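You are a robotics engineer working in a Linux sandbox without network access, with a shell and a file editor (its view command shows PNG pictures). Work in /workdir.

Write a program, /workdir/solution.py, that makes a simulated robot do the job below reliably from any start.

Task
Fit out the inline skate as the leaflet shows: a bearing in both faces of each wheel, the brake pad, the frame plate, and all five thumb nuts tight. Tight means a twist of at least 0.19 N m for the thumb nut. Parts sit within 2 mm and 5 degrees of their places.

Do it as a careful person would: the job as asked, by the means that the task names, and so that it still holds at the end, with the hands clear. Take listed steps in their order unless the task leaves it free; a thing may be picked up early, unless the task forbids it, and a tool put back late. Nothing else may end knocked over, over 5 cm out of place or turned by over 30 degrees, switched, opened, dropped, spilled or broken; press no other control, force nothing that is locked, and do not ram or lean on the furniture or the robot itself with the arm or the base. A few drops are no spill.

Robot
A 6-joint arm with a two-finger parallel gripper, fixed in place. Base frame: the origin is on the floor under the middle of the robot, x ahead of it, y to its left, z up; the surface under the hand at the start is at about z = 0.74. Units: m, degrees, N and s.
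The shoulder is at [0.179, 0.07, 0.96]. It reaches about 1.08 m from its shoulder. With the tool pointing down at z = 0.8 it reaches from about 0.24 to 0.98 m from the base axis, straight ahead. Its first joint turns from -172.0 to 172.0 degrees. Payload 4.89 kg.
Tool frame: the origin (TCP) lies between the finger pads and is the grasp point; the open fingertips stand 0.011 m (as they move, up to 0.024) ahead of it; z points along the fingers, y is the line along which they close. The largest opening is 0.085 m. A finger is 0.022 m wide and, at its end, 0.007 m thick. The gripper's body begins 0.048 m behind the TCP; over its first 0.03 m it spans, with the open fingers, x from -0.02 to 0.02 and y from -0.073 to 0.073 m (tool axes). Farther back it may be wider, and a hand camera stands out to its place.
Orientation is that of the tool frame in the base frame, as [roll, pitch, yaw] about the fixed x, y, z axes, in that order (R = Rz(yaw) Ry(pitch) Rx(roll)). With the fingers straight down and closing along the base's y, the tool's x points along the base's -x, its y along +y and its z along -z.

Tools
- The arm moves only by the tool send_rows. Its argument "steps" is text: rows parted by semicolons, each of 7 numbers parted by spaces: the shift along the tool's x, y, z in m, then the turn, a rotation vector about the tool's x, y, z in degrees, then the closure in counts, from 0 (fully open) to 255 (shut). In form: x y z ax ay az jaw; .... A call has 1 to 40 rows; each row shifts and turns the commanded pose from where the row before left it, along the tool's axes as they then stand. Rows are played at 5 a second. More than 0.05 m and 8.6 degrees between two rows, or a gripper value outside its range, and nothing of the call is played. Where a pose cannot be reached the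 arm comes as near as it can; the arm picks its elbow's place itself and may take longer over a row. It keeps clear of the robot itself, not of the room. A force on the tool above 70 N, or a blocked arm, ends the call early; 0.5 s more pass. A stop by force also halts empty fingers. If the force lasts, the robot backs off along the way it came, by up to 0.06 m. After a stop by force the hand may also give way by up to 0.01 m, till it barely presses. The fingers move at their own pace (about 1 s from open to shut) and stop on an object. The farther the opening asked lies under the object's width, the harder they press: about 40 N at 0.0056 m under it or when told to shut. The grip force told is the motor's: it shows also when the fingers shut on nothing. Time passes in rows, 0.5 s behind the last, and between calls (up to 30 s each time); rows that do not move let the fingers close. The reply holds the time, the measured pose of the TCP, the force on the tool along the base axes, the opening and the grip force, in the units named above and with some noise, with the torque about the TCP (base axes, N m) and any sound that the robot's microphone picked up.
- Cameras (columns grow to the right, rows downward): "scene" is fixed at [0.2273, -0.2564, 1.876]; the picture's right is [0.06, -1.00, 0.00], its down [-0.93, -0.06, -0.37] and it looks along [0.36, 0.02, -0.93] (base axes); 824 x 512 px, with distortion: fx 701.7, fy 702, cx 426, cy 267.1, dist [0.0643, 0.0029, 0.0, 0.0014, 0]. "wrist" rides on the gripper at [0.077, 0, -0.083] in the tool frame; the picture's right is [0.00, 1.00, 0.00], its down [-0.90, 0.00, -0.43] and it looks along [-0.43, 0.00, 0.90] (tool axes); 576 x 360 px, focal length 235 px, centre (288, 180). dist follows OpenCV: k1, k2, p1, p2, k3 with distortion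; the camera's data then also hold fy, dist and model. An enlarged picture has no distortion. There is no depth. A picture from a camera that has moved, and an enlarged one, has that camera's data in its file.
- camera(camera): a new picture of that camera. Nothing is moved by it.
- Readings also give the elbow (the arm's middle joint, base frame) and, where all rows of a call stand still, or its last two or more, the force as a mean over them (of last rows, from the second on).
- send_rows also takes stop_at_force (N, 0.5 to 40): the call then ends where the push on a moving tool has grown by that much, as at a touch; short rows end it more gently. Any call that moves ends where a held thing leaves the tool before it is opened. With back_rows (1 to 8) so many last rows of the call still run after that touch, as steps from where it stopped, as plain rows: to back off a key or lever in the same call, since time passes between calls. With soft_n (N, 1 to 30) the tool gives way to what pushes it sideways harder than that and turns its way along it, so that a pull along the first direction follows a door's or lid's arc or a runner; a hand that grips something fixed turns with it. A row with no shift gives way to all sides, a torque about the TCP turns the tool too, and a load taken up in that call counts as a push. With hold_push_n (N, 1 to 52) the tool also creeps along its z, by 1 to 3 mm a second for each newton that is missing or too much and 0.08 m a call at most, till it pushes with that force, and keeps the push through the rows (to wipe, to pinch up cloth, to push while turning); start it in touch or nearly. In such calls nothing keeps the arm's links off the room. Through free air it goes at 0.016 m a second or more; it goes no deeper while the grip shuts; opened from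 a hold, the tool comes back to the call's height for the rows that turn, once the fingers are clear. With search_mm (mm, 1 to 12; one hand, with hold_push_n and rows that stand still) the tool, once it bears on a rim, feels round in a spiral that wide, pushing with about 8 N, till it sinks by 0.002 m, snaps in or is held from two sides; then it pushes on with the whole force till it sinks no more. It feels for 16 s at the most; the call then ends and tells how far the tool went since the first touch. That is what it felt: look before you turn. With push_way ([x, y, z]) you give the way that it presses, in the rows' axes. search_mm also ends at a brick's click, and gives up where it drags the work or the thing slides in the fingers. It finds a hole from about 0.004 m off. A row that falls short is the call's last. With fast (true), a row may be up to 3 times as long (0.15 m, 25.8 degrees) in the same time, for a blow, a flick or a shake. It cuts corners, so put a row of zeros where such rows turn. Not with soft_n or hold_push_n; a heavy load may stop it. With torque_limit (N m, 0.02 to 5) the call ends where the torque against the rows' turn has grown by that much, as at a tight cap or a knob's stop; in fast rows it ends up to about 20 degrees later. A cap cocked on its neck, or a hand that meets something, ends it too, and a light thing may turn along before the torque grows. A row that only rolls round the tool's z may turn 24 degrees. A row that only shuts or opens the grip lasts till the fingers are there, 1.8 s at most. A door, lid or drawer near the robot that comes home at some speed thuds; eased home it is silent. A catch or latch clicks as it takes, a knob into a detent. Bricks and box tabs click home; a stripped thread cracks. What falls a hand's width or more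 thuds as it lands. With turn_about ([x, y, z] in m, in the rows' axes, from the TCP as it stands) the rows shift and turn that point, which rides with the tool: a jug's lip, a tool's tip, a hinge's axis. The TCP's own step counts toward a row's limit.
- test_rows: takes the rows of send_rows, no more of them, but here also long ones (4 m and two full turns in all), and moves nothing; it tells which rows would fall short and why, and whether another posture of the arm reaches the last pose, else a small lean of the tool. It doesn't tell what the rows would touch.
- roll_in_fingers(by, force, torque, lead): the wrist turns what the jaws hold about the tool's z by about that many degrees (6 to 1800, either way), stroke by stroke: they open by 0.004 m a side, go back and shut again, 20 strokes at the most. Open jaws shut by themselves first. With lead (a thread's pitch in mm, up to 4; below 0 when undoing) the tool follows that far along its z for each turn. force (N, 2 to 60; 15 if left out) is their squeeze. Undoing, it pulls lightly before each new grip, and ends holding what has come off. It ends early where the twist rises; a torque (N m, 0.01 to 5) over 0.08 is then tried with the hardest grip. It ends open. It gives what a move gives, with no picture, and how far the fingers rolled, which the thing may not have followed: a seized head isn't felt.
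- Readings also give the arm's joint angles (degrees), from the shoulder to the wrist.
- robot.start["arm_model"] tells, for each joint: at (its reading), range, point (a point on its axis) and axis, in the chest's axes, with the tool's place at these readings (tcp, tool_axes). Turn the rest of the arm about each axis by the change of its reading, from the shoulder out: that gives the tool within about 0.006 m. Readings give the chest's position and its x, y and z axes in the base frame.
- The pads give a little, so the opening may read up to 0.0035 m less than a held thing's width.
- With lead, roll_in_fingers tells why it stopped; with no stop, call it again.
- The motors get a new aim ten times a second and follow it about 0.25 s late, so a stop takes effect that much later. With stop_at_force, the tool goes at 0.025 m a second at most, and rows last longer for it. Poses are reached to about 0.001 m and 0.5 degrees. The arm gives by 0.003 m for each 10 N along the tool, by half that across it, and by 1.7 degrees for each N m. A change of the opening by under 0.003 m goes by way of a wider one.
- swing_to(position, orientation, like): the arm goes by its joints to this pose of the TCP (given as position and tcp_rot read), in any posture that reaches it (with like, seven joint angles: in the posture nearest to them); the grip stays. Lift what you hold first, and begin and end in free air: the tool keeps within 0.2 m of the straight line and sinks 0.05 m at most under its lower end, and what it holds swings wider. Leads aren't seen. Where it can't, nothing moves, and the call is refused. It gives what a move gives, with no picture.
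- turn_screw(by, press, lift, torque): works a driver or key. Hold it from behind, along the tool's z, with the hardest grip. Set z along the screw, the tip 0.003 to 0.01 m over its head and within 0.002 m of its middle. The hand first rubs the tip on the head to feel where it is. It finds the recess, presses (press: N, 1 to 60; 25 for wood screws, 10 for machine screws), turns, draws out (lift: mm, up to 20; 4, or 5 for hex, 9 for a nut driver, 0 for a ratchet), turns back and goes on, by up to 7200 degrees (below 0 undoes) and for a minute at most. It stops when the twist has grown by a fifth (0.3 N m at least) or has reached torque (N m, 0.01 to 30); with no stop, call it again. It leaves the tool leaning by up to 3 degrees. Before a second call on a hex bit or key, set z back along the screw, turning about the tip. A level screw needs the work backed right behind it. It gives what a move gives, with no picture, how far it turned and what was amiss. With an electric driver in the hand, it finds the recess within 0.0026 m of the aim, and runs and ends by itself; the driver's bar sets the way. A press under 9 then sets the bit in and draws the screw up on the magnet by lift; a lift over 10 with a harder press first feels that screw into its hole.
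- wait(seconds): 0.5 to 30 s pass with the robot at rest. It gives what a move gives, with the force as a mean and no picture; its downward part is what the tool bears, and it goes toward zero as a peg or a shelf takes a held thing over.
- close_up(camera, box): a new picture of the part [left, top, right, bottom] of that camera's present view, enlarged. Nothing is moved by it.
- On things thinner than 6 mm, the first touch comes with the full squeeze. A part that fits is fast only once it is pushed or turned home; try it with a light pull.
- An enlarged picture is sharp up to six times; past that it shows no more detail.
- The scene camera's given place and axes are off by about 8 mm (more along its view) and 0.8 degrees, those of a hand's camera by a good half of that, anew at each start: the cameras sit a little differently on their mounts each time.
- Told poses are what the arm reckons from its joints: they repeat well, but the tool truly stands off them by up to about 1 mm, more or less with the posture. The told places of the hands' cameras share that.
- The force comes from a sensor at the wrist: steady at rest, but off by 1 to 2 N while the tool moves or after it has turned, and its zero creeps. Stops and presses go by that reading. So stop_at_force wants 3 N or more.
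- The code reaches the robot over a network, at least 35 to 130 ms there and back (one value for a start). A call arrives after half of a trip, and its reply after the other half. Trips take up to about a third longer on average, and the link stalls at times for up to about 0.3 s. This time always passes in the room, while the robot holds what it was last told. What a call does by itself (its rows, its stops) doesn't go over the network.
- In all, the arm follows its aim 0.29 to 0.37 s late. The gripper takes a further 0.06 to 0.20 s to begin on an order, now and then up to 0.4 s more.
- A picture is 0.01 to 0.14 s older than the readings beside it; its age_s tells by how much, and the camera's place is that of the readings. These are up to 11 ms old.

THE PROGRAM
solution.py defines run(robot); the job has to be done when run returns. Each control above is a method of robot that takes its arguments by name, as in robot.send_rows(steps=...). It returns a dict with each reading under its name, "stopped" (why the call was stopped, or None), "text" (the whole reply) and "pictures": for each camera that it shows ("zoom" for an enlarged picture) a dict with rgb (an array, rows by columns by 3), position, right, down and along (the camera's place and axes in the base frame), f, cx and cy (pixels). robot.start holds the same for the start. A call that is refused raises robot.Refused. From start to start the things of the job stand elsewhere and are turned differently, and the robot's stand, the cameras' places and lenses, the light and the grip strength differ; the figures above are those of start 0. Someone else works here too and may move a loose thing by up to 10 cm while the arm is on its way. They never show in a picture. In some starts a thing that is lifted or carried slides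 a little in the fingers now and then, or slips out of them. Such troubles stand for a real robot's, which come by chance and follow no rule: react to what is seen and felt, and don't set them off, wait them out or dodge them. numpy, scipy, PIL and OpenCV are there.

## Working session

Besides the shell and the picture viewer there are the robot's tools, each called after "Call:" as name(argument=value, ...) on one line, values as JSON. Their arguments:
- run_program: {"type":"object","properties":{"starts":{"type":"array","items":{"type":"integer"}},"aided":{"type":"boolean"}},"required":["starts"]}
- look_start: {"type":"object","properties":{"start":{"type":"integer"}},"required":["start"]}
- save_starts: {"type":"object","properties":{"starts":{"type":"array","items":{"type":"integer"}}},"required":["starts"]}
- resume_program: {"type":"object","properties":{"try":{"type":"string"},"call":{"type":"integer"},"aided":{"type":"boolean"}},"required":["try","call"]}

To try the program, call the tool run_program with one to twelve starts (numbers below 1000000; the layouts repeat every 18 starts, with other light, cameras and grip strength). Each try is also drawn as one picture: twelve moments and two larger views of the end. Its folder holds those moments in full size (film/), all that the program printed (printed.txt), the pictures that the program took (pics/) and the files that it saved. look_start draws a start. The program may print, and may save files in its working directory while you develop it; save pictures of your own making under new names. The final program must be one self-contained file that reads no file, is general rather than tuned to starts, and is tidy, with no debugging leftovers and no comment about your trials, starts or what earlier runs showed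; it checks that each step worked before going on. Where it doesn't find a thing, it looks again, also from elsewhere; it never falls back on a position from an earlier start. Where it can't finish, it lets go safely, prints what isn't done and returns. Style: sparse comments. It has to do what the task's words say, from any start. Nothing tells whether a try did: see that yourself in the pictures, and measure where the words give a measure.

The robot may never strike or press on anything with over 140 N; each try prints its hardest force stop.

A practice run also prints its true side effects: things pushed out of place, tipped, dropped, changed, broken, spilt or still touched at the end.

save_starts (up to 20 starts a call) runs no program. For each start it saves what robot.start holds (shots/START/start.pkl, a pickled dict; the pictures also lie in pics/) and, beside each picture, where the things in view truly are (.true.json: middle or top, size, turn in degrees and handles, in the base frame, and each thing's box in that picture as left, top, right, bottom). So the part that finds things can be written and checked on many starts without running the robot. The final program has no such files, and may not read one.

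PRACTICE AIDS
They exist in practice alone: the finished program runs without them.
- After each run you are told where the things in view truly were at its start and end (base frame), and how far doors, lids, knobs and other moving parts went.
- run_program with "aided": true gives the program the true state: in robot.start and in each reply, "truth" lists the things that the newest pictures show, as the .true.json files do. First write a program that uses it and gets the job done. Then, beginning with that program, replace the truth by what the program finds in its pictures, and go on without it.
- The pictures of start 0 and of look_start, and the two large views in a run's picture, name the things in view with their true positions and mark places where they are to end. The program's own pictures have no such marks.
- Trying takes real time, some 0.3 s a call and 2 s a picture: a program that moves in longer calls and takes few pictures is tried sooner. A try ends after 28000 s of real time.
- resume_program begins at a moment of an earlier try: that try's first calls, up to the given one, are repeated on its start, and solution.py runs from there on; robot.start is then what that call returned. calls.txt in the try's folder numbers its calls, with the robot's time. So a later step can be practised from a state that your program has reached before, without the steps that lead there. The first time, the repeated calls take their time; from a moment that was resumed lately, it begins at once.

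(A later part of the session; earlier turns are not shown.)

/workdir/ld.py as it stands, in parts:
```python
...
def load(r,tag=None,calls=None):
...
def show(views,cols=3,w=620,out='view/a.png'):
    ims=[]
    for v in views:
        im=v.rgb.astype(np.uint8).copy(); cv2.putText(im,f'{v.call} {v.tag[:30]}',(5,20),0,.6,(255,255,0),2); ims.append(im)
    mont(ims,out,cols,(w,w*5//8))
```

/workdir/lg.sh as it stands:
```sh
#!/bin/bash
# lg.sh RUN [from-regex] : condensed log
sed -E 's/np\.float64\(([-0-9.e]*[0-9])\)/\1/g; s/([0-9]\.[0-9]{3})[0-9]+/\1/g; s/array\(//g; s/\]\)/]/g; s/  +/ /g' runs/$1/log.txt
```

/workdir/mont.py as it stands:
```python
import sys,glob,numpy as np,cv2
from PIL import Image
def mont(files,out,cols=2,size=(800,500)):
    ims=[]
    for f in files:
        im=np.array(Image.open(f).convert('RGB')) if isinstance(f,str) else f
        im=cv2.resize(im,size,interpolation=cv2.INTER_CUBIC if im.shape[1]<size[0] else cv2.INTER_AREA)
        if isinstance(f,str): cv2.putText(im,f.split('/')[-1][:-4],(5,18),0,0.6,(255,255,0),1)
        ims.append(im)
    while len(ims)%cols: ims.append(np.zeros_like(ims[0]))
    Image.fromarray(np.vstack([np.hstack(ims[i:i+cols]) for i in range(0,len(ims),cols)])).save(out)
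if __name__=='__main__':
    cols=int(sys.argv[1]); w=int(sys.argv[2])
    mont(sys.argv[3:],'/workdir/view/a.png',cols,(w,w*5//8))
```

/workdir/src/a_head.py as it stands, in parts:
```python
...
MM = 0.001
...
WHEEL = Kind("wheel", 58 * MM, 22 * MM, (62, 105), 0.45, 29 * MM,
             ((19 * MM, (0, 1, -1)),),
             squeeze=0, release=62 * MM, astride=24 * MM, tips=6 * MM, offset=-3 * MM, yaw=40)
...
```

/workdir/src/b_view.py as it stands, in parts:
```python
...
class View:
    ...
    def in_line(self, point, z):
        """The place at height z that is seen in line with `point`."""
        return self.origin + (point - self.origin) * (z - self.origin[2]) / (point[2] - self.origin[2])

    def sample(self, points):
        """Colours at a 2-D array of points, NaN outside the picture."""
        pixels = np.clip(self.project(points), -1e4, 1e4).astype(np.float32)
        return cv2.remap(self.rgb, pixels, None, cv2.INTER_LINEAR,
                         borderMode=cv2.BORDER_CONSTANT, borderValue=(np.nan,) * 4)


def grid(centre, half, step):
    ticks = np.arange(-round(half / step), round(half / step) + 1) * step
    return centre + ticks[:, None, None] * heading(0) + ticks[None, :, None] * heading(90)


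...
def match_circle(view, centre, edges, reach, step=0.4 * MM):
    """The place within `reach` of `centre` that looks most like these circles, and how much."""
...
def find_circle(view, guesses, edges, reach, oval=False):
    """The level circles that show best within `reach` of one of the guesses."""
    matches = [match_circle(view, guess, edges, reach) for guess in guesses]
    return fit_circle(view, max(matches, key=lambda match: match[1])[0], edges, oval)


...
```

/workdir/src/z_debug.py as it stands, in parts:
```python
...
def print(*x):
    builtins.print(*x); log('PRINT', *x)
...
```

View /workdir/view/a.png

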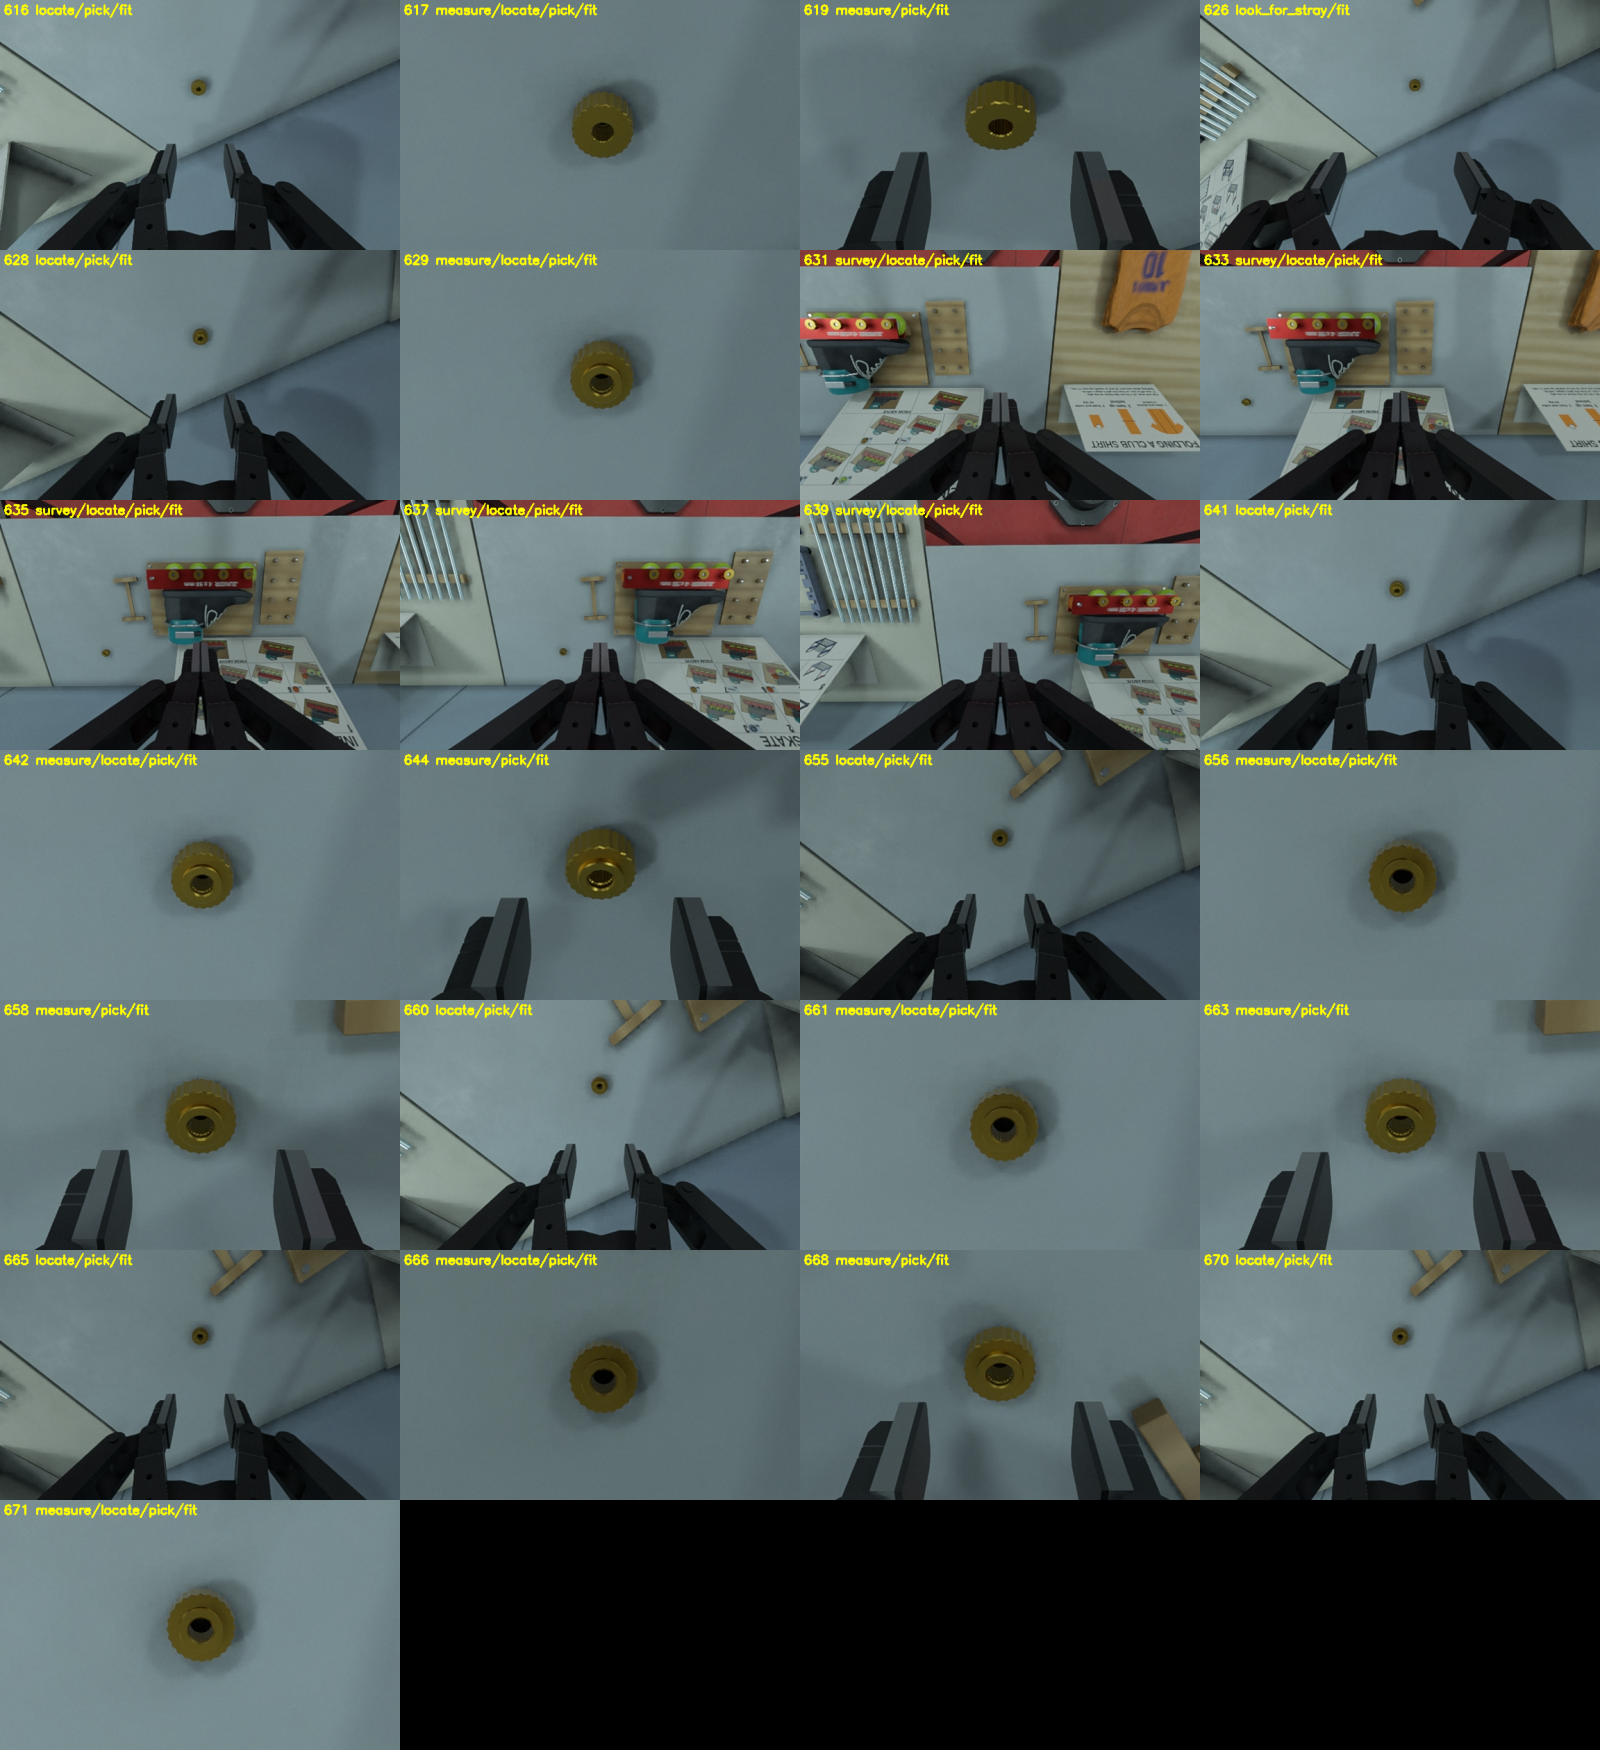

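```bash
cd /workdir && cat > sm.sh <<'EOF'
#!/bin/bash
# sm.sh RUN : notable events
./lg.sh $1 | awk '
/^=====/ {cur=$0; shown=0; next}
function show(s){ if(!shown){print cur; shown=1}; print substr(s,1,210) }
/SLIPPED|strays|None|set down|PRINT|Traceback|Error|left the tool|passed its limit|blocked|turn over|drag|NOTE/ {show($0); next}
/^(table|mount|skate|loose|bare|leaflet)/ {if ($1!="loose" && $1!="leaflet") print substr($0,1,150); next}
/ best / { for(i=1;i<=NF;i++) if($i=="clear" && $(i+1)<8) show($0); next}
/on stud / { for(i=1;i<=NF;i++) if($i=="depth" && ($(i+1)<2.8 || $(i-1)!=0 || $(i-2)!=0)) show($0); next}
/plate on studs/ {show($0); next}
/feel top/ { r=$NF; if((r>1.0 && r<6.5) || r<-0.8 || r>9) show($0); next}
'
EOF
chmod +x sm.sh; for r in 019_start18 019_start19 019_start25 019_start35; do echo "#### $r"; ./sm.sh $r | head -40; done
```

```text
#### 019_start18
bare 2037
table 0.394
mount 43 8 [-1.26 -1.59 -7.21] [ 0.13 -0.39 0.28] 0.165 0.168
mount 42 8 [-1.28 -1.6 -7.3 ] [ 0.13 -0.39 0.28] 0.177 0.124
skate [ 600.88 -307.92 740.39] -89.972 0.169
bare 2034
===== plate 348 615.9
 plate on studs 0 0 [ 0.56 -0.48 83.47] ([0.609, -0.308, 0.831], -90.0, 25, [0.817, 0.845]
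===== thumb nut 4 500 1355.5
 best [65.03 0. ] worth 0.4 clear 1.7 stretch 0.731 roll 109
 on stud thumb nut 4 0 0 depth 2.0 [ 0.09 0.27 85.5 ]
 on stud thumb nut 4 1.3 0 depth 0.6 [ 0.42 1.58 86.9 ]
 on stud thumb nut 4 -1.3 0 depth 3.3 [-0.28 -0.6 84.2 ]
===== thumb nut 5 550 1590.8
 set down [ 600.88 -657.92 740.39] [-0.04 -0.1 -0.1 ]
 feel top [121.5 8. 0. ] rise 6.4
 feel top [121.5 8. 0. ] rise -1.4
PRINT The skate is fitted out.
#### 019_start19
bare 2326
table 0.312
mount 44 8 [ -0.23 1.95 -10.74] [0.05 0.2 0.06] 0.209 0.114
mount 45 8 [ -0.2 1.88 -10.84] [0.03 0.19 0.05] 0.204 0.181
skate [ 600.85 -207.97 740.31] -90.033 0.279
bare 2316
===== lower bearing 1 41 74.5
 set down [510.85 -87.97 740.31] [0.72 0.59 3.51]
===== wheel 1 146 277.9
 in hand wheel None
 set down [510.85 252.03 740.31] [ 0.23 -0.13 0.8 ]
 feel top [-121.5 0. 0. ] rise -1.0
===== wheel 3 207 397.9
 feel top [2.5 0. 0. ] rise -0.9
===== wheel 4 229 442.2
 feel top [64.5 0. 0. ] rise -0.9
===== brake pad 354 665.0
 set down [ 770.85 -497.97 740.31] [ 0.88 -0.31 0.2 ]
 on stud brake pad 0 0 depth 2.3 [ 0.21 -0.7 85.2 ]
===== plate 390 735.5
 plate on studs 0 0 [ 0.15 -0.2 82.59] ([0.609, -0.208, 0.83], -90.0, 25, [0.817, 0.844]
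===== thumb nut 4 566 1516.7
 set down [ 660.85 -627.97 740.31] [-0.16 -0.48 -0.1 ]
===== thumb nut 5 614 1768.7
 623 1782.9 w1371 pick/fit 7 [ 846.6 -567. 802.2] yaw -36 lag 1.9 F [-0.2, 0.0, -0.6] op 0.021 0.1 ['stopped in row 7: the held thing left the tool; the commanded pose is now the measured one']
SLIPPED
strays thumb nut [[321.49, 250.5 , 14. ]]
 measure thumb nut None
strays thumb nut []
 set down [ 770.85 -497.97 740.31] [ 0.09 -0.36 0.1 ]
 measure thumb nut None
 at hover thumb nut [ 773.1 -500.05 740.31] None ([0.773, -0.5, 0.747], -93.0, 180, [0.74, 0.754]
 measure thumb nut None
 at hover thumb nut [ 773.18 -500.07 740.31] None ([0.773, -0.5, 0.747], -93.0, 180, [0.74, 0.754]
 measure thumb nut None
 at hover thumb nut [ 773.1 -499.95 740.31] None ([0.773, -0.5, 0.747], -93.0, 180, [0.74, 0.754]
 measure thumb nut None
 at hover thumb nut [ 773.08 -499.9 740.31] None ([0.773, -0.5, 0.747], -93.0, 180, [0.74, 0.754]
 measure thumb nut None
 at hover thumb nut [ 773.29 -500.08 740.31] None ([0.773, -0.5, 0.747], -93.0, 180, [0.74, 0.754]
#### 019_start25
bare 2178
table 0.052
mount 44 8 [ 1.62 1.45 -2.21] [-0.29 0.24 -0.25] 0.243 0.077
mount 44 8 [ 1.72 1.27 -2.12] [-0.32 0.22 -0.22] 0.207 0.082
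skate [ 600.15 -258.01 740.05] -89.978 0.26
bare 2121
===== brake pad 337 607.0
 set down [ 690.15 -598.01 740.05] [ 0.08 -0.08 0.2 ]
===== plate 374 678.7
 best [0.01 0. 0. ] worth 3.6 clear 3.6 stretch 0.623 roll 52
 plate on studs 0 0 [ 0.27 0.33 82.06] ([0.609, -0.258, 0.83], -90.0, 25, [0.816, 0.844]
===== thumb nut 3 474 1169.1
 measure thumb nut None
 at hover thumb nut [ 534.35 -631. 740.05] None ([0.589, -0.68, 0.747], -16.0, 0, [0.74, 0.754]
 measure thumb nut None
strays thumb nut [[421.42, -12.29, 14. ]]
===== thumb nut 5 554 1614.5
 feel top [121.5 8. 0. ] rise -1.2
PRINT The skate is fitted out.
#### 019_start35
bare 2468
table 0.122
mount 37 8 [-2.61 1.65 -1.38] [-0. -0.11 -0.03] 0.308 0.072
mount 36 8 [-2.44 1.61 -1.53] [-0.02 -0.14 -0.04] 0.333 0.108
skate [ 594.8 -254.32 740.12] -135.008 0.245
bare 2459
===== wheel 3 223 399.5
 in hand wheel None
 set down [ 634.8 -564.32 740.12] [0.55 0.54 0.1 ]
===== wheel 4 262 479.4
 best [185.22 -48. ] worth -77.3 clear -46.4 stretch 0.810 roll -161
 267 494.7 w410 travel/pick/fit 49 [1063.7 -174.9 873.2] yaw -169 lag 88.4 F [-1.4, -1.6, -2.8] op 0.079 0.1 ['stops so far: 1, the hardest at 104 N', 'stopped in row 7: the force on the tool passed its limit a
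 269 497.9 w412 travel/pick/fit 5 [1062.2 -175.2 866.6] yaw -167 lag 84.4 F [-2.7, -0.1, -1.9] op 0.077 0.1 ['stops so far: 2, the hardest at 106 N', 'stopped in row 3: the force on the tool passed its limit at
 271 501.0 w414 travel/pick/fit 6 [1061.4 -171.2 860.5] yaw -167 lag 79.5 F [-1.1, 1.6, -0.3] op 0.076 0.0 ['stops so far: 3, the hardest at 106 N', 'stopped in row 4: the force on the tool passed its limit at 
PRINT Stopped: the arm is blocked.
PRINT Not done: wheel 4, upper bearing 1, upper bearing 2, upper bearing 3, upper bearing 4, brake pad, frame plate, thumb nut 1, thumb nut 2, thumb nut 3, thumb nut 4, thumb nut 5.
```

```bash
cd /workdir && for r in 019_start18 019_start19 019_start25 019_start35; do echo "#### $r"; ./lg.sh $r | grep -E "in hand|on stud " | awk '{$1=$1};1' | sed -E 's/in hand //; s/on stud.*depth/ d/; s/thumb //; s/brake //' | paste - - | cut -c1-130; done
```

```text
#### 019_start18
bearing ([-0.4 , 0.55, 0. ], [-0.08, 0.55, -0.39], 0.013, 0.137)	 d 37.1 [-0.12 0.24 50.4 ]
bearing ([0.1 , 0.47, 0. ], [ 0.26, 0.47, -0.19], 0.007, 0.106)	 d 37.1 [ 0.13 0.07 50.4 ]
bearing ([-0.27, 0.65, 0. ], [ 0.29, 0.64, -0.69], 0.008, 0.135)	 d 36.3 [-0.07 0.21 51.21]
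bearing ([-0.55, 0.38, 0. ], [-0.23, 0.37, -0.4 ], 0.015, 0.133)	 d 35.8 [ 0.41 -0.05 51.71]
wheel ([0.04, 0.56, 0. ], [ 0.42, 0.55, -0.42], 0.004, 0.027)	 d 37.5 [ 0.17 -0.32 50. ]
wheel ([-0.52, 0.67, 0. ], [ 0.2 , 0.65, -0.78], 0.006, 0.036)	 d 35.1 [ 0.07 0.09 52.41]
wheel ([-0.08, 0.34, 0. ], [ 0.36, 0.33, -0.48], 0.006, 0.039)	 d 37.0 [-0.58 -0.01 50.48]
wheel ([0.09, 0.6 , 0. ], [ 0.55, 0.59, -0.5 ], 0.002, 0.031)	 d 35.0 [-0.22 0.23 52.51]
bearing ([-0.49, 0.42, 0. ], [ 0.26, 0.4 , -0.94], 0.009, 0.124)	 d 13.8 [-0.16 0.27 73.7 ]
bearing ([-0.47, 0.7 , -0. ], [-0.18, 0.69, -0.36], 0.018, 0.134)	 d 13.8 [-0.06 0.62 73.7 ]
bearing ([-0.25, 0.35, -0. ], [-0.18, 0.35, -0.09], 0.007, 0.128)	 d 13.3 [ 0.19 -0.18 74.2 ]
bearing ([-0.12, 0.49, -0. ], [-0.11, 0.49, -0.01], 0.016, 0.141)	 d 14.4 [-0.04 -0.12 73.1 ]
pad ([0.23, 0.62, 0. ], [ 1.25, 0.59, -1.18], -0.0, 0.035)	 d 36.5 [ 0.4 -0.64 51. ]
plate [ 4.57 -10.66 8.3 ] [-179.81 -6.61 -179.87] [ 5.86 10.63 -11.13] ([0.612, -0.308, 0.874], -90.0, 0, [0.87, 0.877]	plate [ 4.
plate [ 2.56 -11.19 11.04] [179.82 -6.09 179.86] [ 3.53 11.22 -8.6 ] ([0.61, -0.31, 0.845], -90.0, 25, [0.829, 0.861]	nut ([-0.56,
 d 3.7 [-0.08 0.11 83.8 ]	nut ([ 0.21, 0.8 , -0. ], [-0.54, 0.81, 0.92], 0.03, 0.184)
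 d 3.6 [-0.44 -0.33 83.9 ]	nut ([-0.59, 0.36, 0. ], [-1.29, 0.38, 0.85], 0.034, 0.262)
 d 3.6 [ 0.01 -0.06 83.9 ]	nut ([0.04, 0.79, 0. ], [-0.52, 0.81, 0.7 ], 0.027, 0.22)
 d 2.0 [ 0.09 0.27 85.5 ]	nut ([ 0.24, -0.11, 0. ], [-0.87, -0.09, 1.37], 0.022, 0.28)
 d 0.6 [ 0.42 1.58 86.9 ]	nut ([-0.38, -0.12, -0. ], [-1.16, -0.1 , 0.96], 0.023, 0.234)
 d 3.3 [-0.28 -0.6 84.2 ]	nut ([-0.69, 0.52, 0. ], [-1.32, 0.54, 0.78], 0.011, 0.296)
 d 4.3 [-0.06 -0.12 83.2 ]	
#### 019_start19
bearing ([2.59, 0.16, 0. ], [0.88, 0.16, 2.39], -0.001, 0.16)	bearing ([-0.06, 0.05, -0. ], [ 0.59, 0.04, -0.89], 0.001, 0.117)
 d 36.4 [-0.01 -0.3 51.11]	bearing ([ 0.13, 0.45, -0. ], [ 0.29, 0.45, -0.21], 0.008, 0.099)
 d 37.1 [ 0.12 -0.09 50.39]	bearing ([-0.34, 0.48, 0. ], [ 0.29, 0.47, -0.83], 0.003, 0.096)
 d 37.1 [-0.06 0.3 50.41]	bearing ([-0.23, 0.24, 0. ], [ 0.1 , 0.24, -0.44], 0.018, 0.079)
 d 36.5 [-0.36 0.01 51. ]	wheel None
wheel ([0.32, 0.33, 0. ], [ 0.77, 0.32, -0.53], 0.004, 0.035)	 d 36.9 [ 0.22 0.24 50.6 ]
wheel ([-0.17, 0.47, 0. ], [ 0.22, 0.47, -0.46], 0.001, 0.075)	 d 34.9 [ 0.34 0.3 52.61]
wheel ([ 0.11, 0.49, -0. ], [ 0.74, 0.48, -0.73], 0.0, 0.023)	 d 35.6 [ 0.17 -0.01 51.89]
wheel ([-0.24, 0.56, 0. ], [ 0.41, 0.56, -0.76], 0.004, 0.05)	 d 35.3 [ 0.43 0.27 52.21]
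bearing ([-0.59, 0.31, 0. ], [ 0.41, 0.31, -1.33], 0.006, 0.116)	 d 15.0 [ 0. 0.59 72.5 ]
bearing ([-0.48, 0.49, 0. ], [ 0.39, 0.49, -1.15], 0.005, 0.127)	 d 12.7 [-0.21 0.04 74.8 ]
bearing ([-0.8 , 0.35, 0. ], [-0.31, 0.35, -0.65], 0.009, 0.109)	 d 13.6 [-0.3 0.22 73.9 ]
bearing ([-0.38, 0.37, 0. ], [ 0.11, 0.36, -0.64], 0.015, 0.084)	 d 13.7 [ 0.15 0.3 73.8 ]
pad ([ 0.59, 0.63, -0. ], [ 1.4 , 0.63, -1.01], 0.016, 0.034)	 d 2.3 [ 0.21 -0.7 85.2 ]
plate [ 9.24 -10.73 10.31] [-179.7 -0.39 179.99] [ 9.31 10.68 -9.68] ([0.611, -0.208, 0.873], -90.0, 0, [0.87, 0.877]	plate [ 8.55
nut ([-0.15, 0.45, 0. ], [-0.44, 0.45, 0.38], 0.02, 0.178)	 d 3.3 [-0.25 0.13 84.2 ]
nut ([-0.1 , 0.17, -0. ], [-0.53, 0.17, 0.56], 0.012, 0.237)	 d 3.3 [ 0.12 -0.11 84.2 ]
nut ([-0.6 , 0.41, 0. ], [-0.88, 0.41, 0.37], 0.016, 0.244)	 d 3.4 [-0.04 0.06 84.1 ]
nut ([-0.24, 0.29, 0. ], [-0.5 , 0.29, 0.34], 0.029, 0.225)	 d 3.4 [-0.06 -0.01 84.1 ]
#### 019_start25
bearing ([ 0.43, 0.22, -0. ], [ 0.83, 0.23, -0.51], 0.002, 0.103)	 d 36.7 [ 0.43 -0.26 50.8 ]
bearing ([0.49, 0.06, 0. ], [ 0.84, 0.07, -0.44], -0.007, 0.093)	 d 37.3 [ 0.42 -0.12 50.2 ]
bearing ([-0.56, 0.11, -0. ], [ 0.06, 0.12, -0.79], 0.008, 0.091)	 d 37.4 [ 0.01 0.22 50.11]
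bearing ([-0.15, 0.33, -0. ], [-0.03, 0.33, -0.16], 0.004, 0.092)	 d 36.1 [-0.26 0.08 51.4 ]
wheel ([-0.24, 0.46, 0. ], [ 0.23, 0.47, -0.52], -0.005, 0.069)	 d 35.8 [ 0.31 0.1 51.72]
wheel ([-0.39, 0.37, 0. ], [ 0.08, 0.38, -0.51], 0.005, 0.028)	 d 37.2 [-0.49 0.01 50.32]
wheel ([-0.1 , 0.35, -0. ], [ 0.28, 0.36, -0.42], 0.001, 0.027)	 d 36.5 [-0.09 0.32 51. ]
wheel ([ 0.76, 0.25, -0. ], [ 1.08, 0.25, -0.36], 0.003, 0.071)	 d 36.5 [ 0.54 -0.06 50.99]
bearing ([-0.34, -0.02, -0. ], [ 0.31, -0. , -0.83], 0.001, 0.09)	 d 12.2 [ 0.11 0.14 75.31]
bearing ([-0.44, 0.19, 0. ], [-0.14, 0.2 , -0.37], 0.014, 0.091)	 d 13.0 [-0.1 0.09 74.5 ]
bearing ([-0.08, 0.74, -0. ], [ 0.25, 0.74, -0.43], 0.001, 0.111)	 d 13.0 [-0.27 0.23 74.5 ]
bearing ([-0.2 , 0.29, 0. ], [ 0.33, 0.3 , -0.68], 0.007, 0.095)	 d 14.3 [ 0.3 -0.02 73.2 ]
pad ([0.34, 0.46, 0. ], [ 1.73, 0.49, -1.68], 0.01, 0.036)	 d 36.6 [ 0.25 -0.09 50.9 ]
plate [ 8.13 -10.79 10.92] [-180. 0.14 -179.63] [ 8.04 10.84 -9.1 ] ([0.612, -0.258, 0.873], -90.0, 0, [0.869, 0.876]	plate [ 7.81
nut ([-0.77, 0.23, 0. ], [-1. , 0.22, 0.29], 0.018, 0.232)	 d 3.6 [ 0.44 0.36 83.9 ]
nut ([-0.06, 0.02, 0. ], [-0.4 , 0.01, 0.44], 0.03, 0.21)	 d 3.8 [ 0.4 0.19 83.7 ]
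nut ([0.09, 0.21, 0. ], [-0.31, 0.2 , 0.51], 0.021, 0.24)	 d 3.5 [ 0.06 0.07 84. ]
nut ([-0.1 , 0.29, 0. ], [-0.34, 0.29, 0.3 ], 0.018, 0.251)	 d 3.6 [ 0.04 -0.43 83.9 ]
nut ([-0.1 , 0.37, -0. ], [-1.03, 0.35, 1.18], -0.002, 0.251)	 d 4.4 [-0.15 0.04 83.1 ]
#### 019_start35
bearing ([ 0.12, -0.28, 0. ], [ 0.01, -0.27, 0.14], 0.014, 0.098)	 d 36.3 [ 0.16 -0.34 51.19]
bearing ([ 0.33, 0.05, -0. ], [-0.02, 0.06, 0.46], 0.016, 0.104)	 d 36.8 [-0.14 -0.13 50.7 ]
bearing ([ 0.21, 0.1 , -0. ], [0.14, 0.11, 0.08], 0.014, 0.079)	 d 37.2 [ 0.24 -0.22 50.3 ]
bearing ([-0.08, 0.04, 0. ], [-0.1 , 0.04, 0.03], 0.006, 0.107)	 d 35.9 [ 0.14 0.19 51.6 ]
wheel ([0.04, 0.1 , 0. ], [ 0.23, 0.1 , -0.21], 0.001, 0.041)	 d 35.7 [-0.5 0.11 51.8 ]
wheel ([-0.1 , 0.09, -0. ], [ 0.12, 0.08, -0.24], 0.002, 0.03)	 d 36.0 [-0.13 -0.12 51.52]
wheel None	wheel ([-0.29, -0. , -0. ], [-0.5 , 0.01, 0.24], 0.002, 0.046)
 d 35.9 [-0.26 -0.58 51.59]	
```

```bash
cd /workdir && ./lg.sh 019_start19 | cut -c1-200 | sed -n '/===== brake pad/,/===== plate/p' | tail -22; ./lg.sh 019_start18 | cut -c1-200 | sed -n '/===== thumb nut 4/,/===== thumb nut 5/p' | head -48
```

```text
 at hover brake pad [ 771.92 -498.41 740.31] [-0.44 -0.03 0. ] ([0.771, -0.498, 0.751], -69.0, 0, [0.74, 0.762]
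 374 702.5 w555 pick/fit 4 [ 770.8 -498.2 805.1] yaw 45 lag 0.3 F [0.8, -0.5, 0.6] op 0.053 0.1 
 375 705.2 w556 pick/fit 10 {'stop_at_force': 6} [ 770.7 -498.6 769.4] yaw 45 lag 0.7 F [0.2, 0.0, 0.1] op 0.053 0.1 
 376 707.4 w558 grip/pick/fit 3 [ 770.7 -498.6 769.4] yaw 45 lag 0.7 F [0.2, 0.0, 0.0] op 0.037 13.9 
 held [-0.27 0. 28.58]
 377 709.5 w559 pick/fit 7 [ 770.5 -498.3 804.2] yaw 45 lag 0.5 F [0.1, -0.2, -1.2] op 0.037 14.1 
 378 715.3 w563 travel/slide_on/fit 25 [ 608.4 -328.9 869.5] yaw 45 lag 1.0 F [0.2, -0.6, -0.3] op 0.036 11.9 
 in hand brake pad ([ 0.59, 0.63, -0. ], [ 1.4 , 0.63, -1.01], 0.016, 0.034)
 380 717.0 w565 settle_at/slide_on/fit 4 [ 608.4 -330. 859.3] yaw 45 lag 0.9 F [0.1, -0.2, -0.3] op 0.036 11.2 
 381 718.5 w566 settle_at/slide_on/fit 4 [ 608.5 -329.1 859.3] yaw 45 lag 0.8 F [0.2, -0.3, -0.6] op 0.036 11.6 
 382 720.1 w567 settle_at/slide_on/fit 4 [ 608.5 -330. 860.2] yaw 45 lag 0.7 F [0.2, -0.3, -0.6] op 0.036 11.9 
 383 721.7 w568 settle_at/slide_on/fit 4 [ 609.1 -329.1 860.1] yaw 45 lag 0.6 F [0.2, -0.1, -0.9] op 0.036 12.1 
 384 723.7 w570 slide_on/fit 7 {'stop_at_force': 5} [ 608. -329.7 854.6] yaw 45 lag 4.8 F [-0.1, -0.3, -0.7] op 0.036 11.8 ['stopped in row 7: force; ']
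 on stud brake pad 0 0 depth 2.3 [ 0.21 -0.7 85.2 ]
 385 725.2 w571 grip/let_go/slide_on/fit 3 [ 609. -329.3 854.6] yaw 45 lag 1.2 F [-0.6, 0.3, -0.1] op 0.043 0.1 
 386 726.8 w571 back_off/let_go/slide_on/fit 4 [ 609.1 -329.4 868.7] yaw 45 lag 1.2 F [0.1, 0.1, -0.3] op 0.043 0.0 
 387 729.4 w573 feel_top/press_home/fit 9 [ 607.5 -329.4 863.8] yaw -0 lag 0.7 F [-0.4, 0.5, 0.2] op 0.014 0.0 
 388 731.5 w574 feel_top/press_home/fit 7 {'stop_at_force': 6} [ 608.5 -329.4 837.2] yaw -0 lag 0.7 F [-0.1, 0.0, 0.1] op 0.014 0.1 
 389 733.5 w576 feel_top/press_home/fit 7 {'stop_at_force': 6} [ 608.3 -329.5 833.2] yaw -0 lag 4.8 F [0.2, -0.3, 0.3] op 0.014 0.2 ['stopped in row 7: force; ']
 feel top [121.5 8. 0. ] rise -0.3
 390 735.5 w577 feel_top/press_home/fit 6 [ 608.1 -329.1 863.5] yaw -0 lag 0.3 F [0.2, 0.2, -0.8] op 0.014 0.0 
===== plate 390 735.5
===== thumb nut 4 500 1355.5
 best [0 6 0] worth 23.8 clear 50.9 stretch 0.798 roll 8
 501 1358.8 w1078 travel/locate/pick/fit 12 [ 785.7 -512.5 892.1] yaw -35 lag 1.0 F [0.1, 0.6, -0.5] op 0.04 0.1 
 measure thumb nut ([ 744.59, -485.68, 754.39], 0.990, 0.177, -2.115)
 best [65.03 0. ] worth 0.4 clear 1.7 stretch 0.731 roll 109
 504 1363.6 w1082 travel/pick/fit 18 [ 744.3 -486.4 806.6] yaw 65 lag 1.0 F [-0.9, 0.0, -0.6] op 0.04 0.1 
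 measure thumb nut ([ 743.82, -485.44, 754.39], 0.987, 0.192, -1.811)
 at hover thumb nut [ 744.59 -485.68 740.39] [-0.77 0.23 0. ] ([0.84, -0.677, 0.747], 168.0, 0, [0.74, 0.754]
 506 1365.2 w1083 pick/fit 4 [ 743.3 -485.4 794.4] yaw 65 lag 0.4 F [-1.0, 0.5, 0.8] op 0.04 0.1 
 507 1367.4 w1084 pick/fit 8 {'stop_at_force': 6} [ 743.1 -485.3 766.2] yaw 65 lag 0.5 F [0.0, 0.1, -0.4] op 0.04 0.1 
 508 1369.1 w1085 grip/pick/fit 3 [ 743.2 -485.3 766.3] yaw 65 lag 0.5 F [-0.1, -0.1, -0.6] op 0.024 15.6 
 held [ 0.26 0. 25.65]
 509 1371.2 w1087 pick/fit 7 [ 743.2 -484.9 801.3] yaw 65 lag 0.9 F [0.1, -0.1, -1.1] op 0.024 15.8 
 510 1377.1 w1092 travel/slide_on/fit 26 [ 599.9 -372.7 866.6] yaw 0 lag 1.4 F [0.9, -0.2, -1.2] op 0.024 15.6 
 in hand thumb nut ([0.04, 0.79, 0. ], [-0.52, 0.81, 0.7 ], 0.027, 0.22)
 512 1378.7 w1094 settle_at/slide_on/fit 4 [ 601.1 -373.7 856.7] yaw -0 lag 1.0 F [0.7, -0.4, -1.0] op 0.024 15.4 
 513 1380.1 w1096 settle_at/slide_on/fit 4 [ 599.9 -372.5 856.4] yaw -0 lag 1.6 F [0.7, -0.5, -1.1] op 0.024 15.5 
 514 1381.6 w1097 settle_at/slide_on/fit 4 [ 600.8 -373.7 857.1] yaw 0 lag 0.8 F [0.6, -0.2, -1.6] op 0.024 15.3 
 515 1383.1 w1098 settle_at/slide_on/fit 4 [ 600.8 -373.7 857.2] yaw 0 lag 0.9 F [0.5, -0.2, -1.6] op 0.024 15.7 
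 516 1384.9 w1099 slide_on/fit 7 {'stop_at_force': 5} [ 600.9 -373.6 851.8] yaw -0 lag 5.4 F [-0.8, 0.9, -0.1] op 0.024 15.2 ['stopped in row 6: force; ']
 on stud thumb nut 4 0 0 depth 2.0 [ 0.09 0.27 85.5 ]
 517 1386.8 w1101 slide_on/fit 6 [ 600.7 -373.5 862. ] yaw -0 lag 0.5 F [0.0, -0.3, -0.9] op 0.024 15.8 
 in hand thumb nut ([ 0.24, -0.11, 0. ], [-0.87, -0.09, 1.37], 0.022, 0.28)
 519 1388.3 w1103 settle_at/slide_on/fit 4 [ 601.7 -373.5 856.6] yaw 0 lag 0.9 F [0.1, -0.1, 0.0] op 0.024 15.1 
 520 1389.8 w1104 settle_at/slide_on/fit 4 [ 602.6 -372.4 856.8] yaw 0 lag 1.3 F [0.0, -0.5, 0.0] op 0.024 15.4 
 521 1391.3 w1106 settle_at/slide_on/fit 4 [ 601.6 -373.4 856.8] yaw -0 lag 1.0 F [0.2, -0.4, -0.1] op 0.024 15.3 
 522 1392.8 w1107 settle_at/slide_on/fit 4 [ 602.6 -373.6 856.7] yaw -0 lag 0.9 F [0.1, -0.2, -0.4] op 0.024 15.8 
 523 1394.3 w1108 slide_on/fit 7 {'stop_at_force': 5} [ 602.5 -373.6 853.2] yaw -0 lag 6.7 F [0.0, 0.6, 0.2] op 0.024 14.8 ['stopped in row 5: force; ']
 on stud thumb nut 4 1.3 0 depth 0.6 [ 0.42 1.58 86.9 ]
 524 1396.0 w1110 slide_on/fit 5 [ 600.7 -373.4 862.2] yaw 0 lag 0.9 F [0.9, 0.2, -0.7] op 0.024 15.1 
 in hand thumb nut ([-0.38, -0.12, -0. ], [-1.16, -0.1 , 0.96], 0.023, 0.234)
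 526 1397.6 w1112 settle_at/slide_on/fit 4 [ 599.6 -373.2 856.9] yaw 0 lag 1.0 F [0.3, 0.1, -0.2] op 0.024 15.4 
 527 1399.1 w1113 settle_at/slide_on/fit 4 [ 598.7 -373.1 857. ] yaw -0 lag 0.9 F [0.5, 0.0, 0.1] op 0.024 15.3 
 528 1400.6 w1114 settle_at/slide_on/fit 4 [ 599.5 -373.3 856.7] yaw -0 lag 0.7 F [0.1, 0.5, 0.0] op 0.024 15.3 
 529 1402.1 w1116 settle_at/slide_on/fit 4 [ 598.8 -372.3 856.5] yaw 0 lag 1.3 F [0.5, -0.1, -0.3] op 0.024 15.7 
 530 1403.9 w1117 slide_on/fit 7 {'stop_at_force': 5} [ 599.8 -373. 850.5] yaw 0 lag 4.3 F [1.6, 0.2, -1.0] op 0.024 15.9 ['stopped in row 6: force; ']
 on stud thumb nut 4 -1.3 0 depth 3.3 [-0.28 -0.6 84.2 ]
 531 1405.4 w1118 grip/let_go/slide_on/fit 3 [ 598.9 -372.9 852. ] yaw -0 lag 2.3 F [-0.2, 0.2, 0.0] op 0.033 0.0 
 532 1406.9 w1119 back_off/let_go/slide_on/fit 4 [ 598.9 -372.9 852. ] yaw -0 lag 2.3 F [-0.1, 0.2, -0.1] op 0.033 0.1 
 533 1408.6 w1120 back_off/fit 5 [ 599.7 -372.6 876.8] yaw -0 lag 1.1 F [-0.1, 0.2, -0.2] op 0.033 0.2 
 534 1410.1 w1120 feel_top/screw_down/fit 4 [ 599.5 -372.6 878.8] yaw 0 lag 1.3 F [-0.1, 0.3, -0.1] op 0.0 33.7 
 535 1412.1 w1122 feel_top/screw_down/fit 6 {'stop_at_force': 5} [ 600.6 -372.5 861.7] yaw 0 lag 3.6 F [0.3, -0.1, 1.0] op 0.0 34.3 ['stopped in row 6: force; ']
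 feel top [64.5 0. 0. ] rise 7.4
 536 1413.8 w1123 feel_top/screw_down/fit 5 [ 599.7 -373.2 878.5] yaw -0 lag 1.3 F [0.2, -0.1, 0.3] op 0.0 34.4 
 537 1415.6 w1124 grip/screw_down/fit 3 [ 599.7 -373.2 878.5] yaw -0 lag 0.0 F [0.3, -0.1, 0.0] op 0.037 0.0 
 538 1417.3 w1125 settle_at/screw_down/fit 5 [ 601.2 -372.5 866.8] yaw -0 lag 1.3 F [0.2, 0.2, 0.4] op 0.037 0.1 
 539 1418.8 w1126 settle_at/screw_down/fit 4 [ 600. -372.4 866.8] yaw 0 lag 1.0 F [-0.1, -0.3, 0.3] op 0.037 0.1 
 540 1420.3 w1127 settle_at/screw_down/fit 4 [ 600.2 -372.8 867.7] yaw -0 lag 0.9 F [-0.2, 0.2, 0.1] op 0.037 0.0 
```

```bash
cd /workdir && cat > t19.py <<'EOF'
from ld import *
V=load('019_start19','check_hold',(0,175))[:2]+load('019_start19','check_hold',(146,175))+load('019_start35','check_hold',(223,260))+load('019_start19','check_hold',(354,390))+load('019_start18','check_hold',(500,550))+load('019_start25',None,(474,490))
show(V,4,400)
EOF
python3 t19.py
```

```text
(no output)
```

View /workdir/view/a.png

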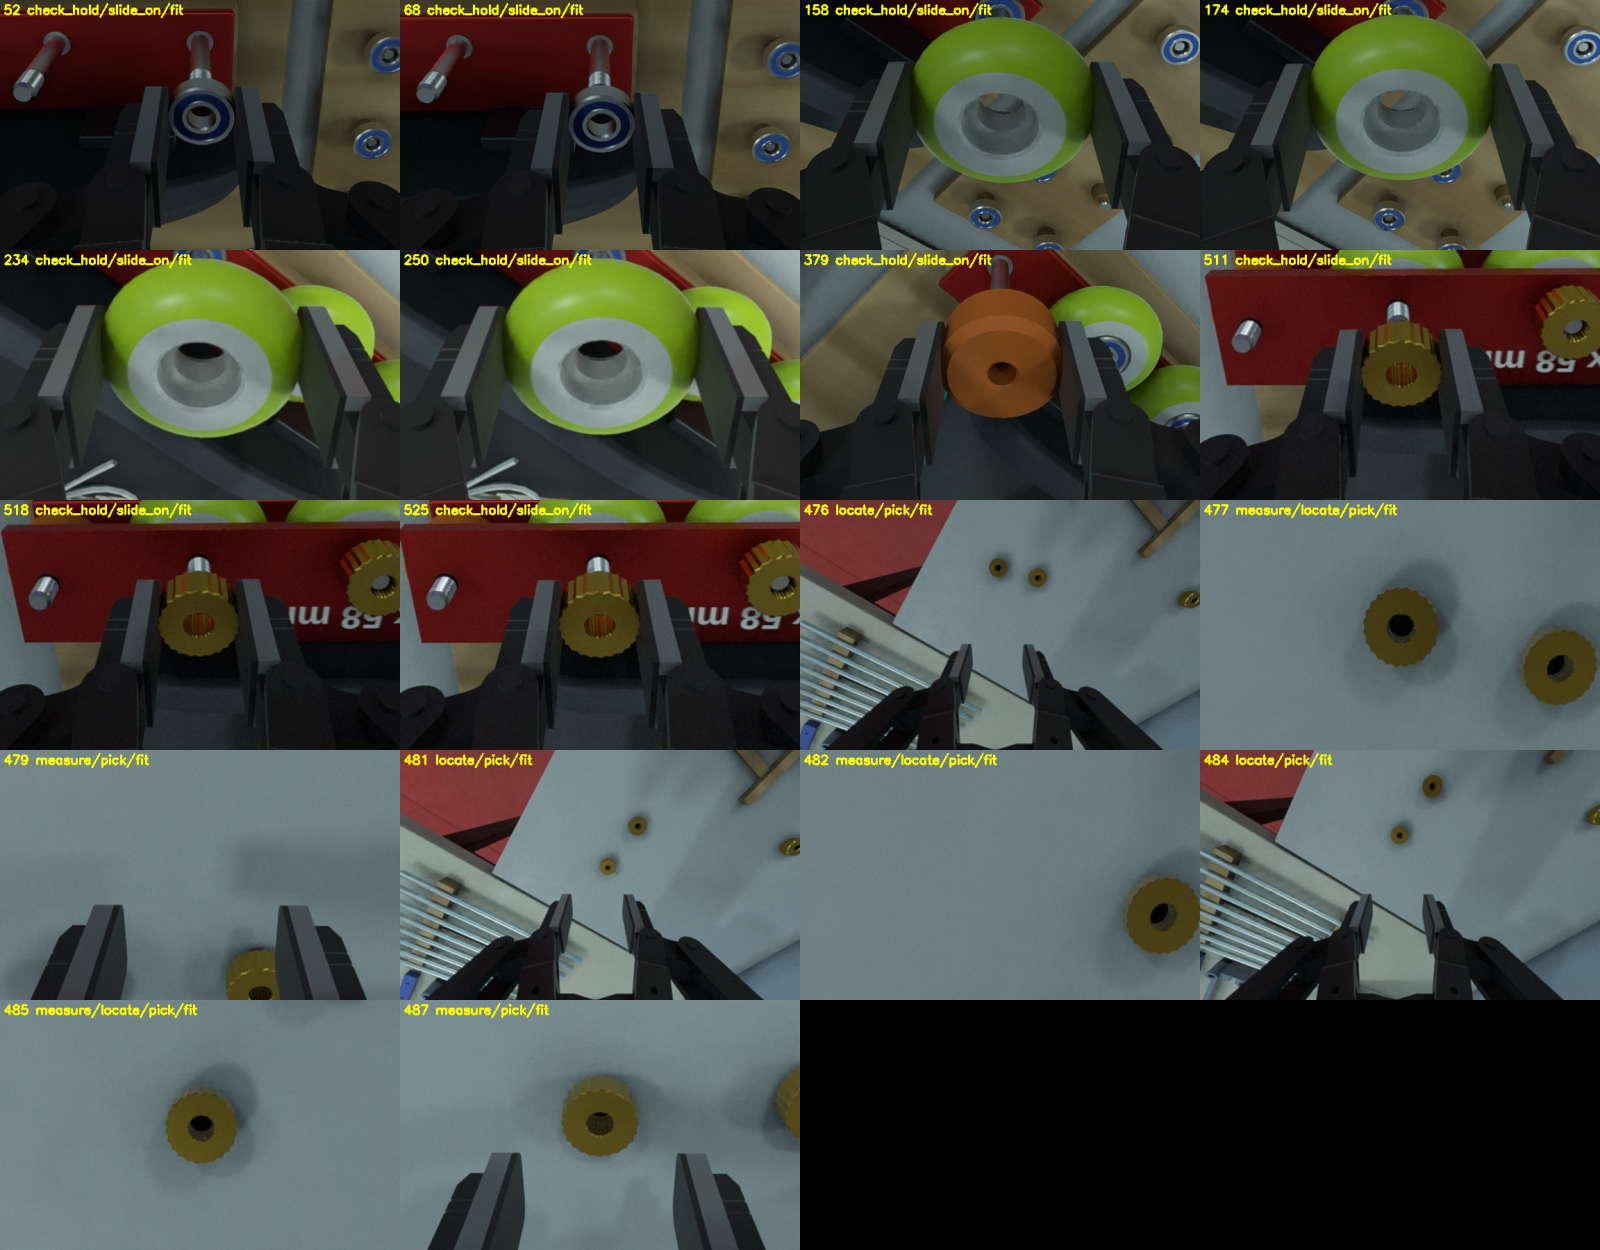

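```bash
cd /workdir && cat > t20.py <<'EOF'
from ld import *
V=load('019_start19','check_hold',(146,175))+load('019_start35','check_hold',(223,260))
ims=[]
for v in V:
    top=v.target
    for z in (-5,0,5):
        g=v.in_line(top,top[2]+z*MM); c,s=match_circle(v,g,WHEEL.edges,7*MM); print(v.call,z,(v.in_line(c,top[2])-top)@v.R/MM,s)
    c=find_circle(v,[top],WHEEL.edges,7*MM,True); print(c and ((c.centre-top)@v.R/MM,c.scale,c.squash,c.spread/MM))
    P=grid(top,0.035,0.15*MM); im=np.nan_to_num(v.sample(P)).astype(np.uint8).copy(); cv2.circle(im,(len(im)//2,)*2,int(19/.15),(255,0,0),1); ims.append(im)
mont(ims,'view/a.png',4,(400,400))
EOF
python3 t20.py
```

```text
158 -5 [ 0.45 -1.12 -0.  ] 41.094974517822266
158 0 [-0.87 -0.21  0.  ] 59.426475524902344
158 5 [-0.22  0.92  0.  ] 39.84946823120117
None
174 -5 [ 1.61 -0.14 -0.  ] 38.596885681152344
174 0 [0.31 0.26 0.  ] 76.32421112060547
174 5 [-0.05 -0.59 -0.  ] 36.192726135253906
(array([0.32, 0.33, 0.  ]), np.float64(1.0055330055839726), np.float64(0.004233262895946916), np.float64(0.0345057478661011))
234 -5 [ 0.25 -1.54 -0.01] 51.25743865966797
234 0 [-0.86 -0.73 -0.01] 71.80441284179688
234 5 [0.04 0.42 0.  ] 45.53969192504883
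None
250 -5 [ 0.75 -0.06 -0.  ] 48.89084243774414
250 0 [-0.4   0.03  0.  ] 93.19873046875
250 5 [0.53 1.23 0.  ] 33.08369445800781
(array([-0.29, -0.  , -0.  ]), np.float64(0.9972663753841546), np.float64(0.0024906246517307994), np.float64(0.04619826244002397))
```

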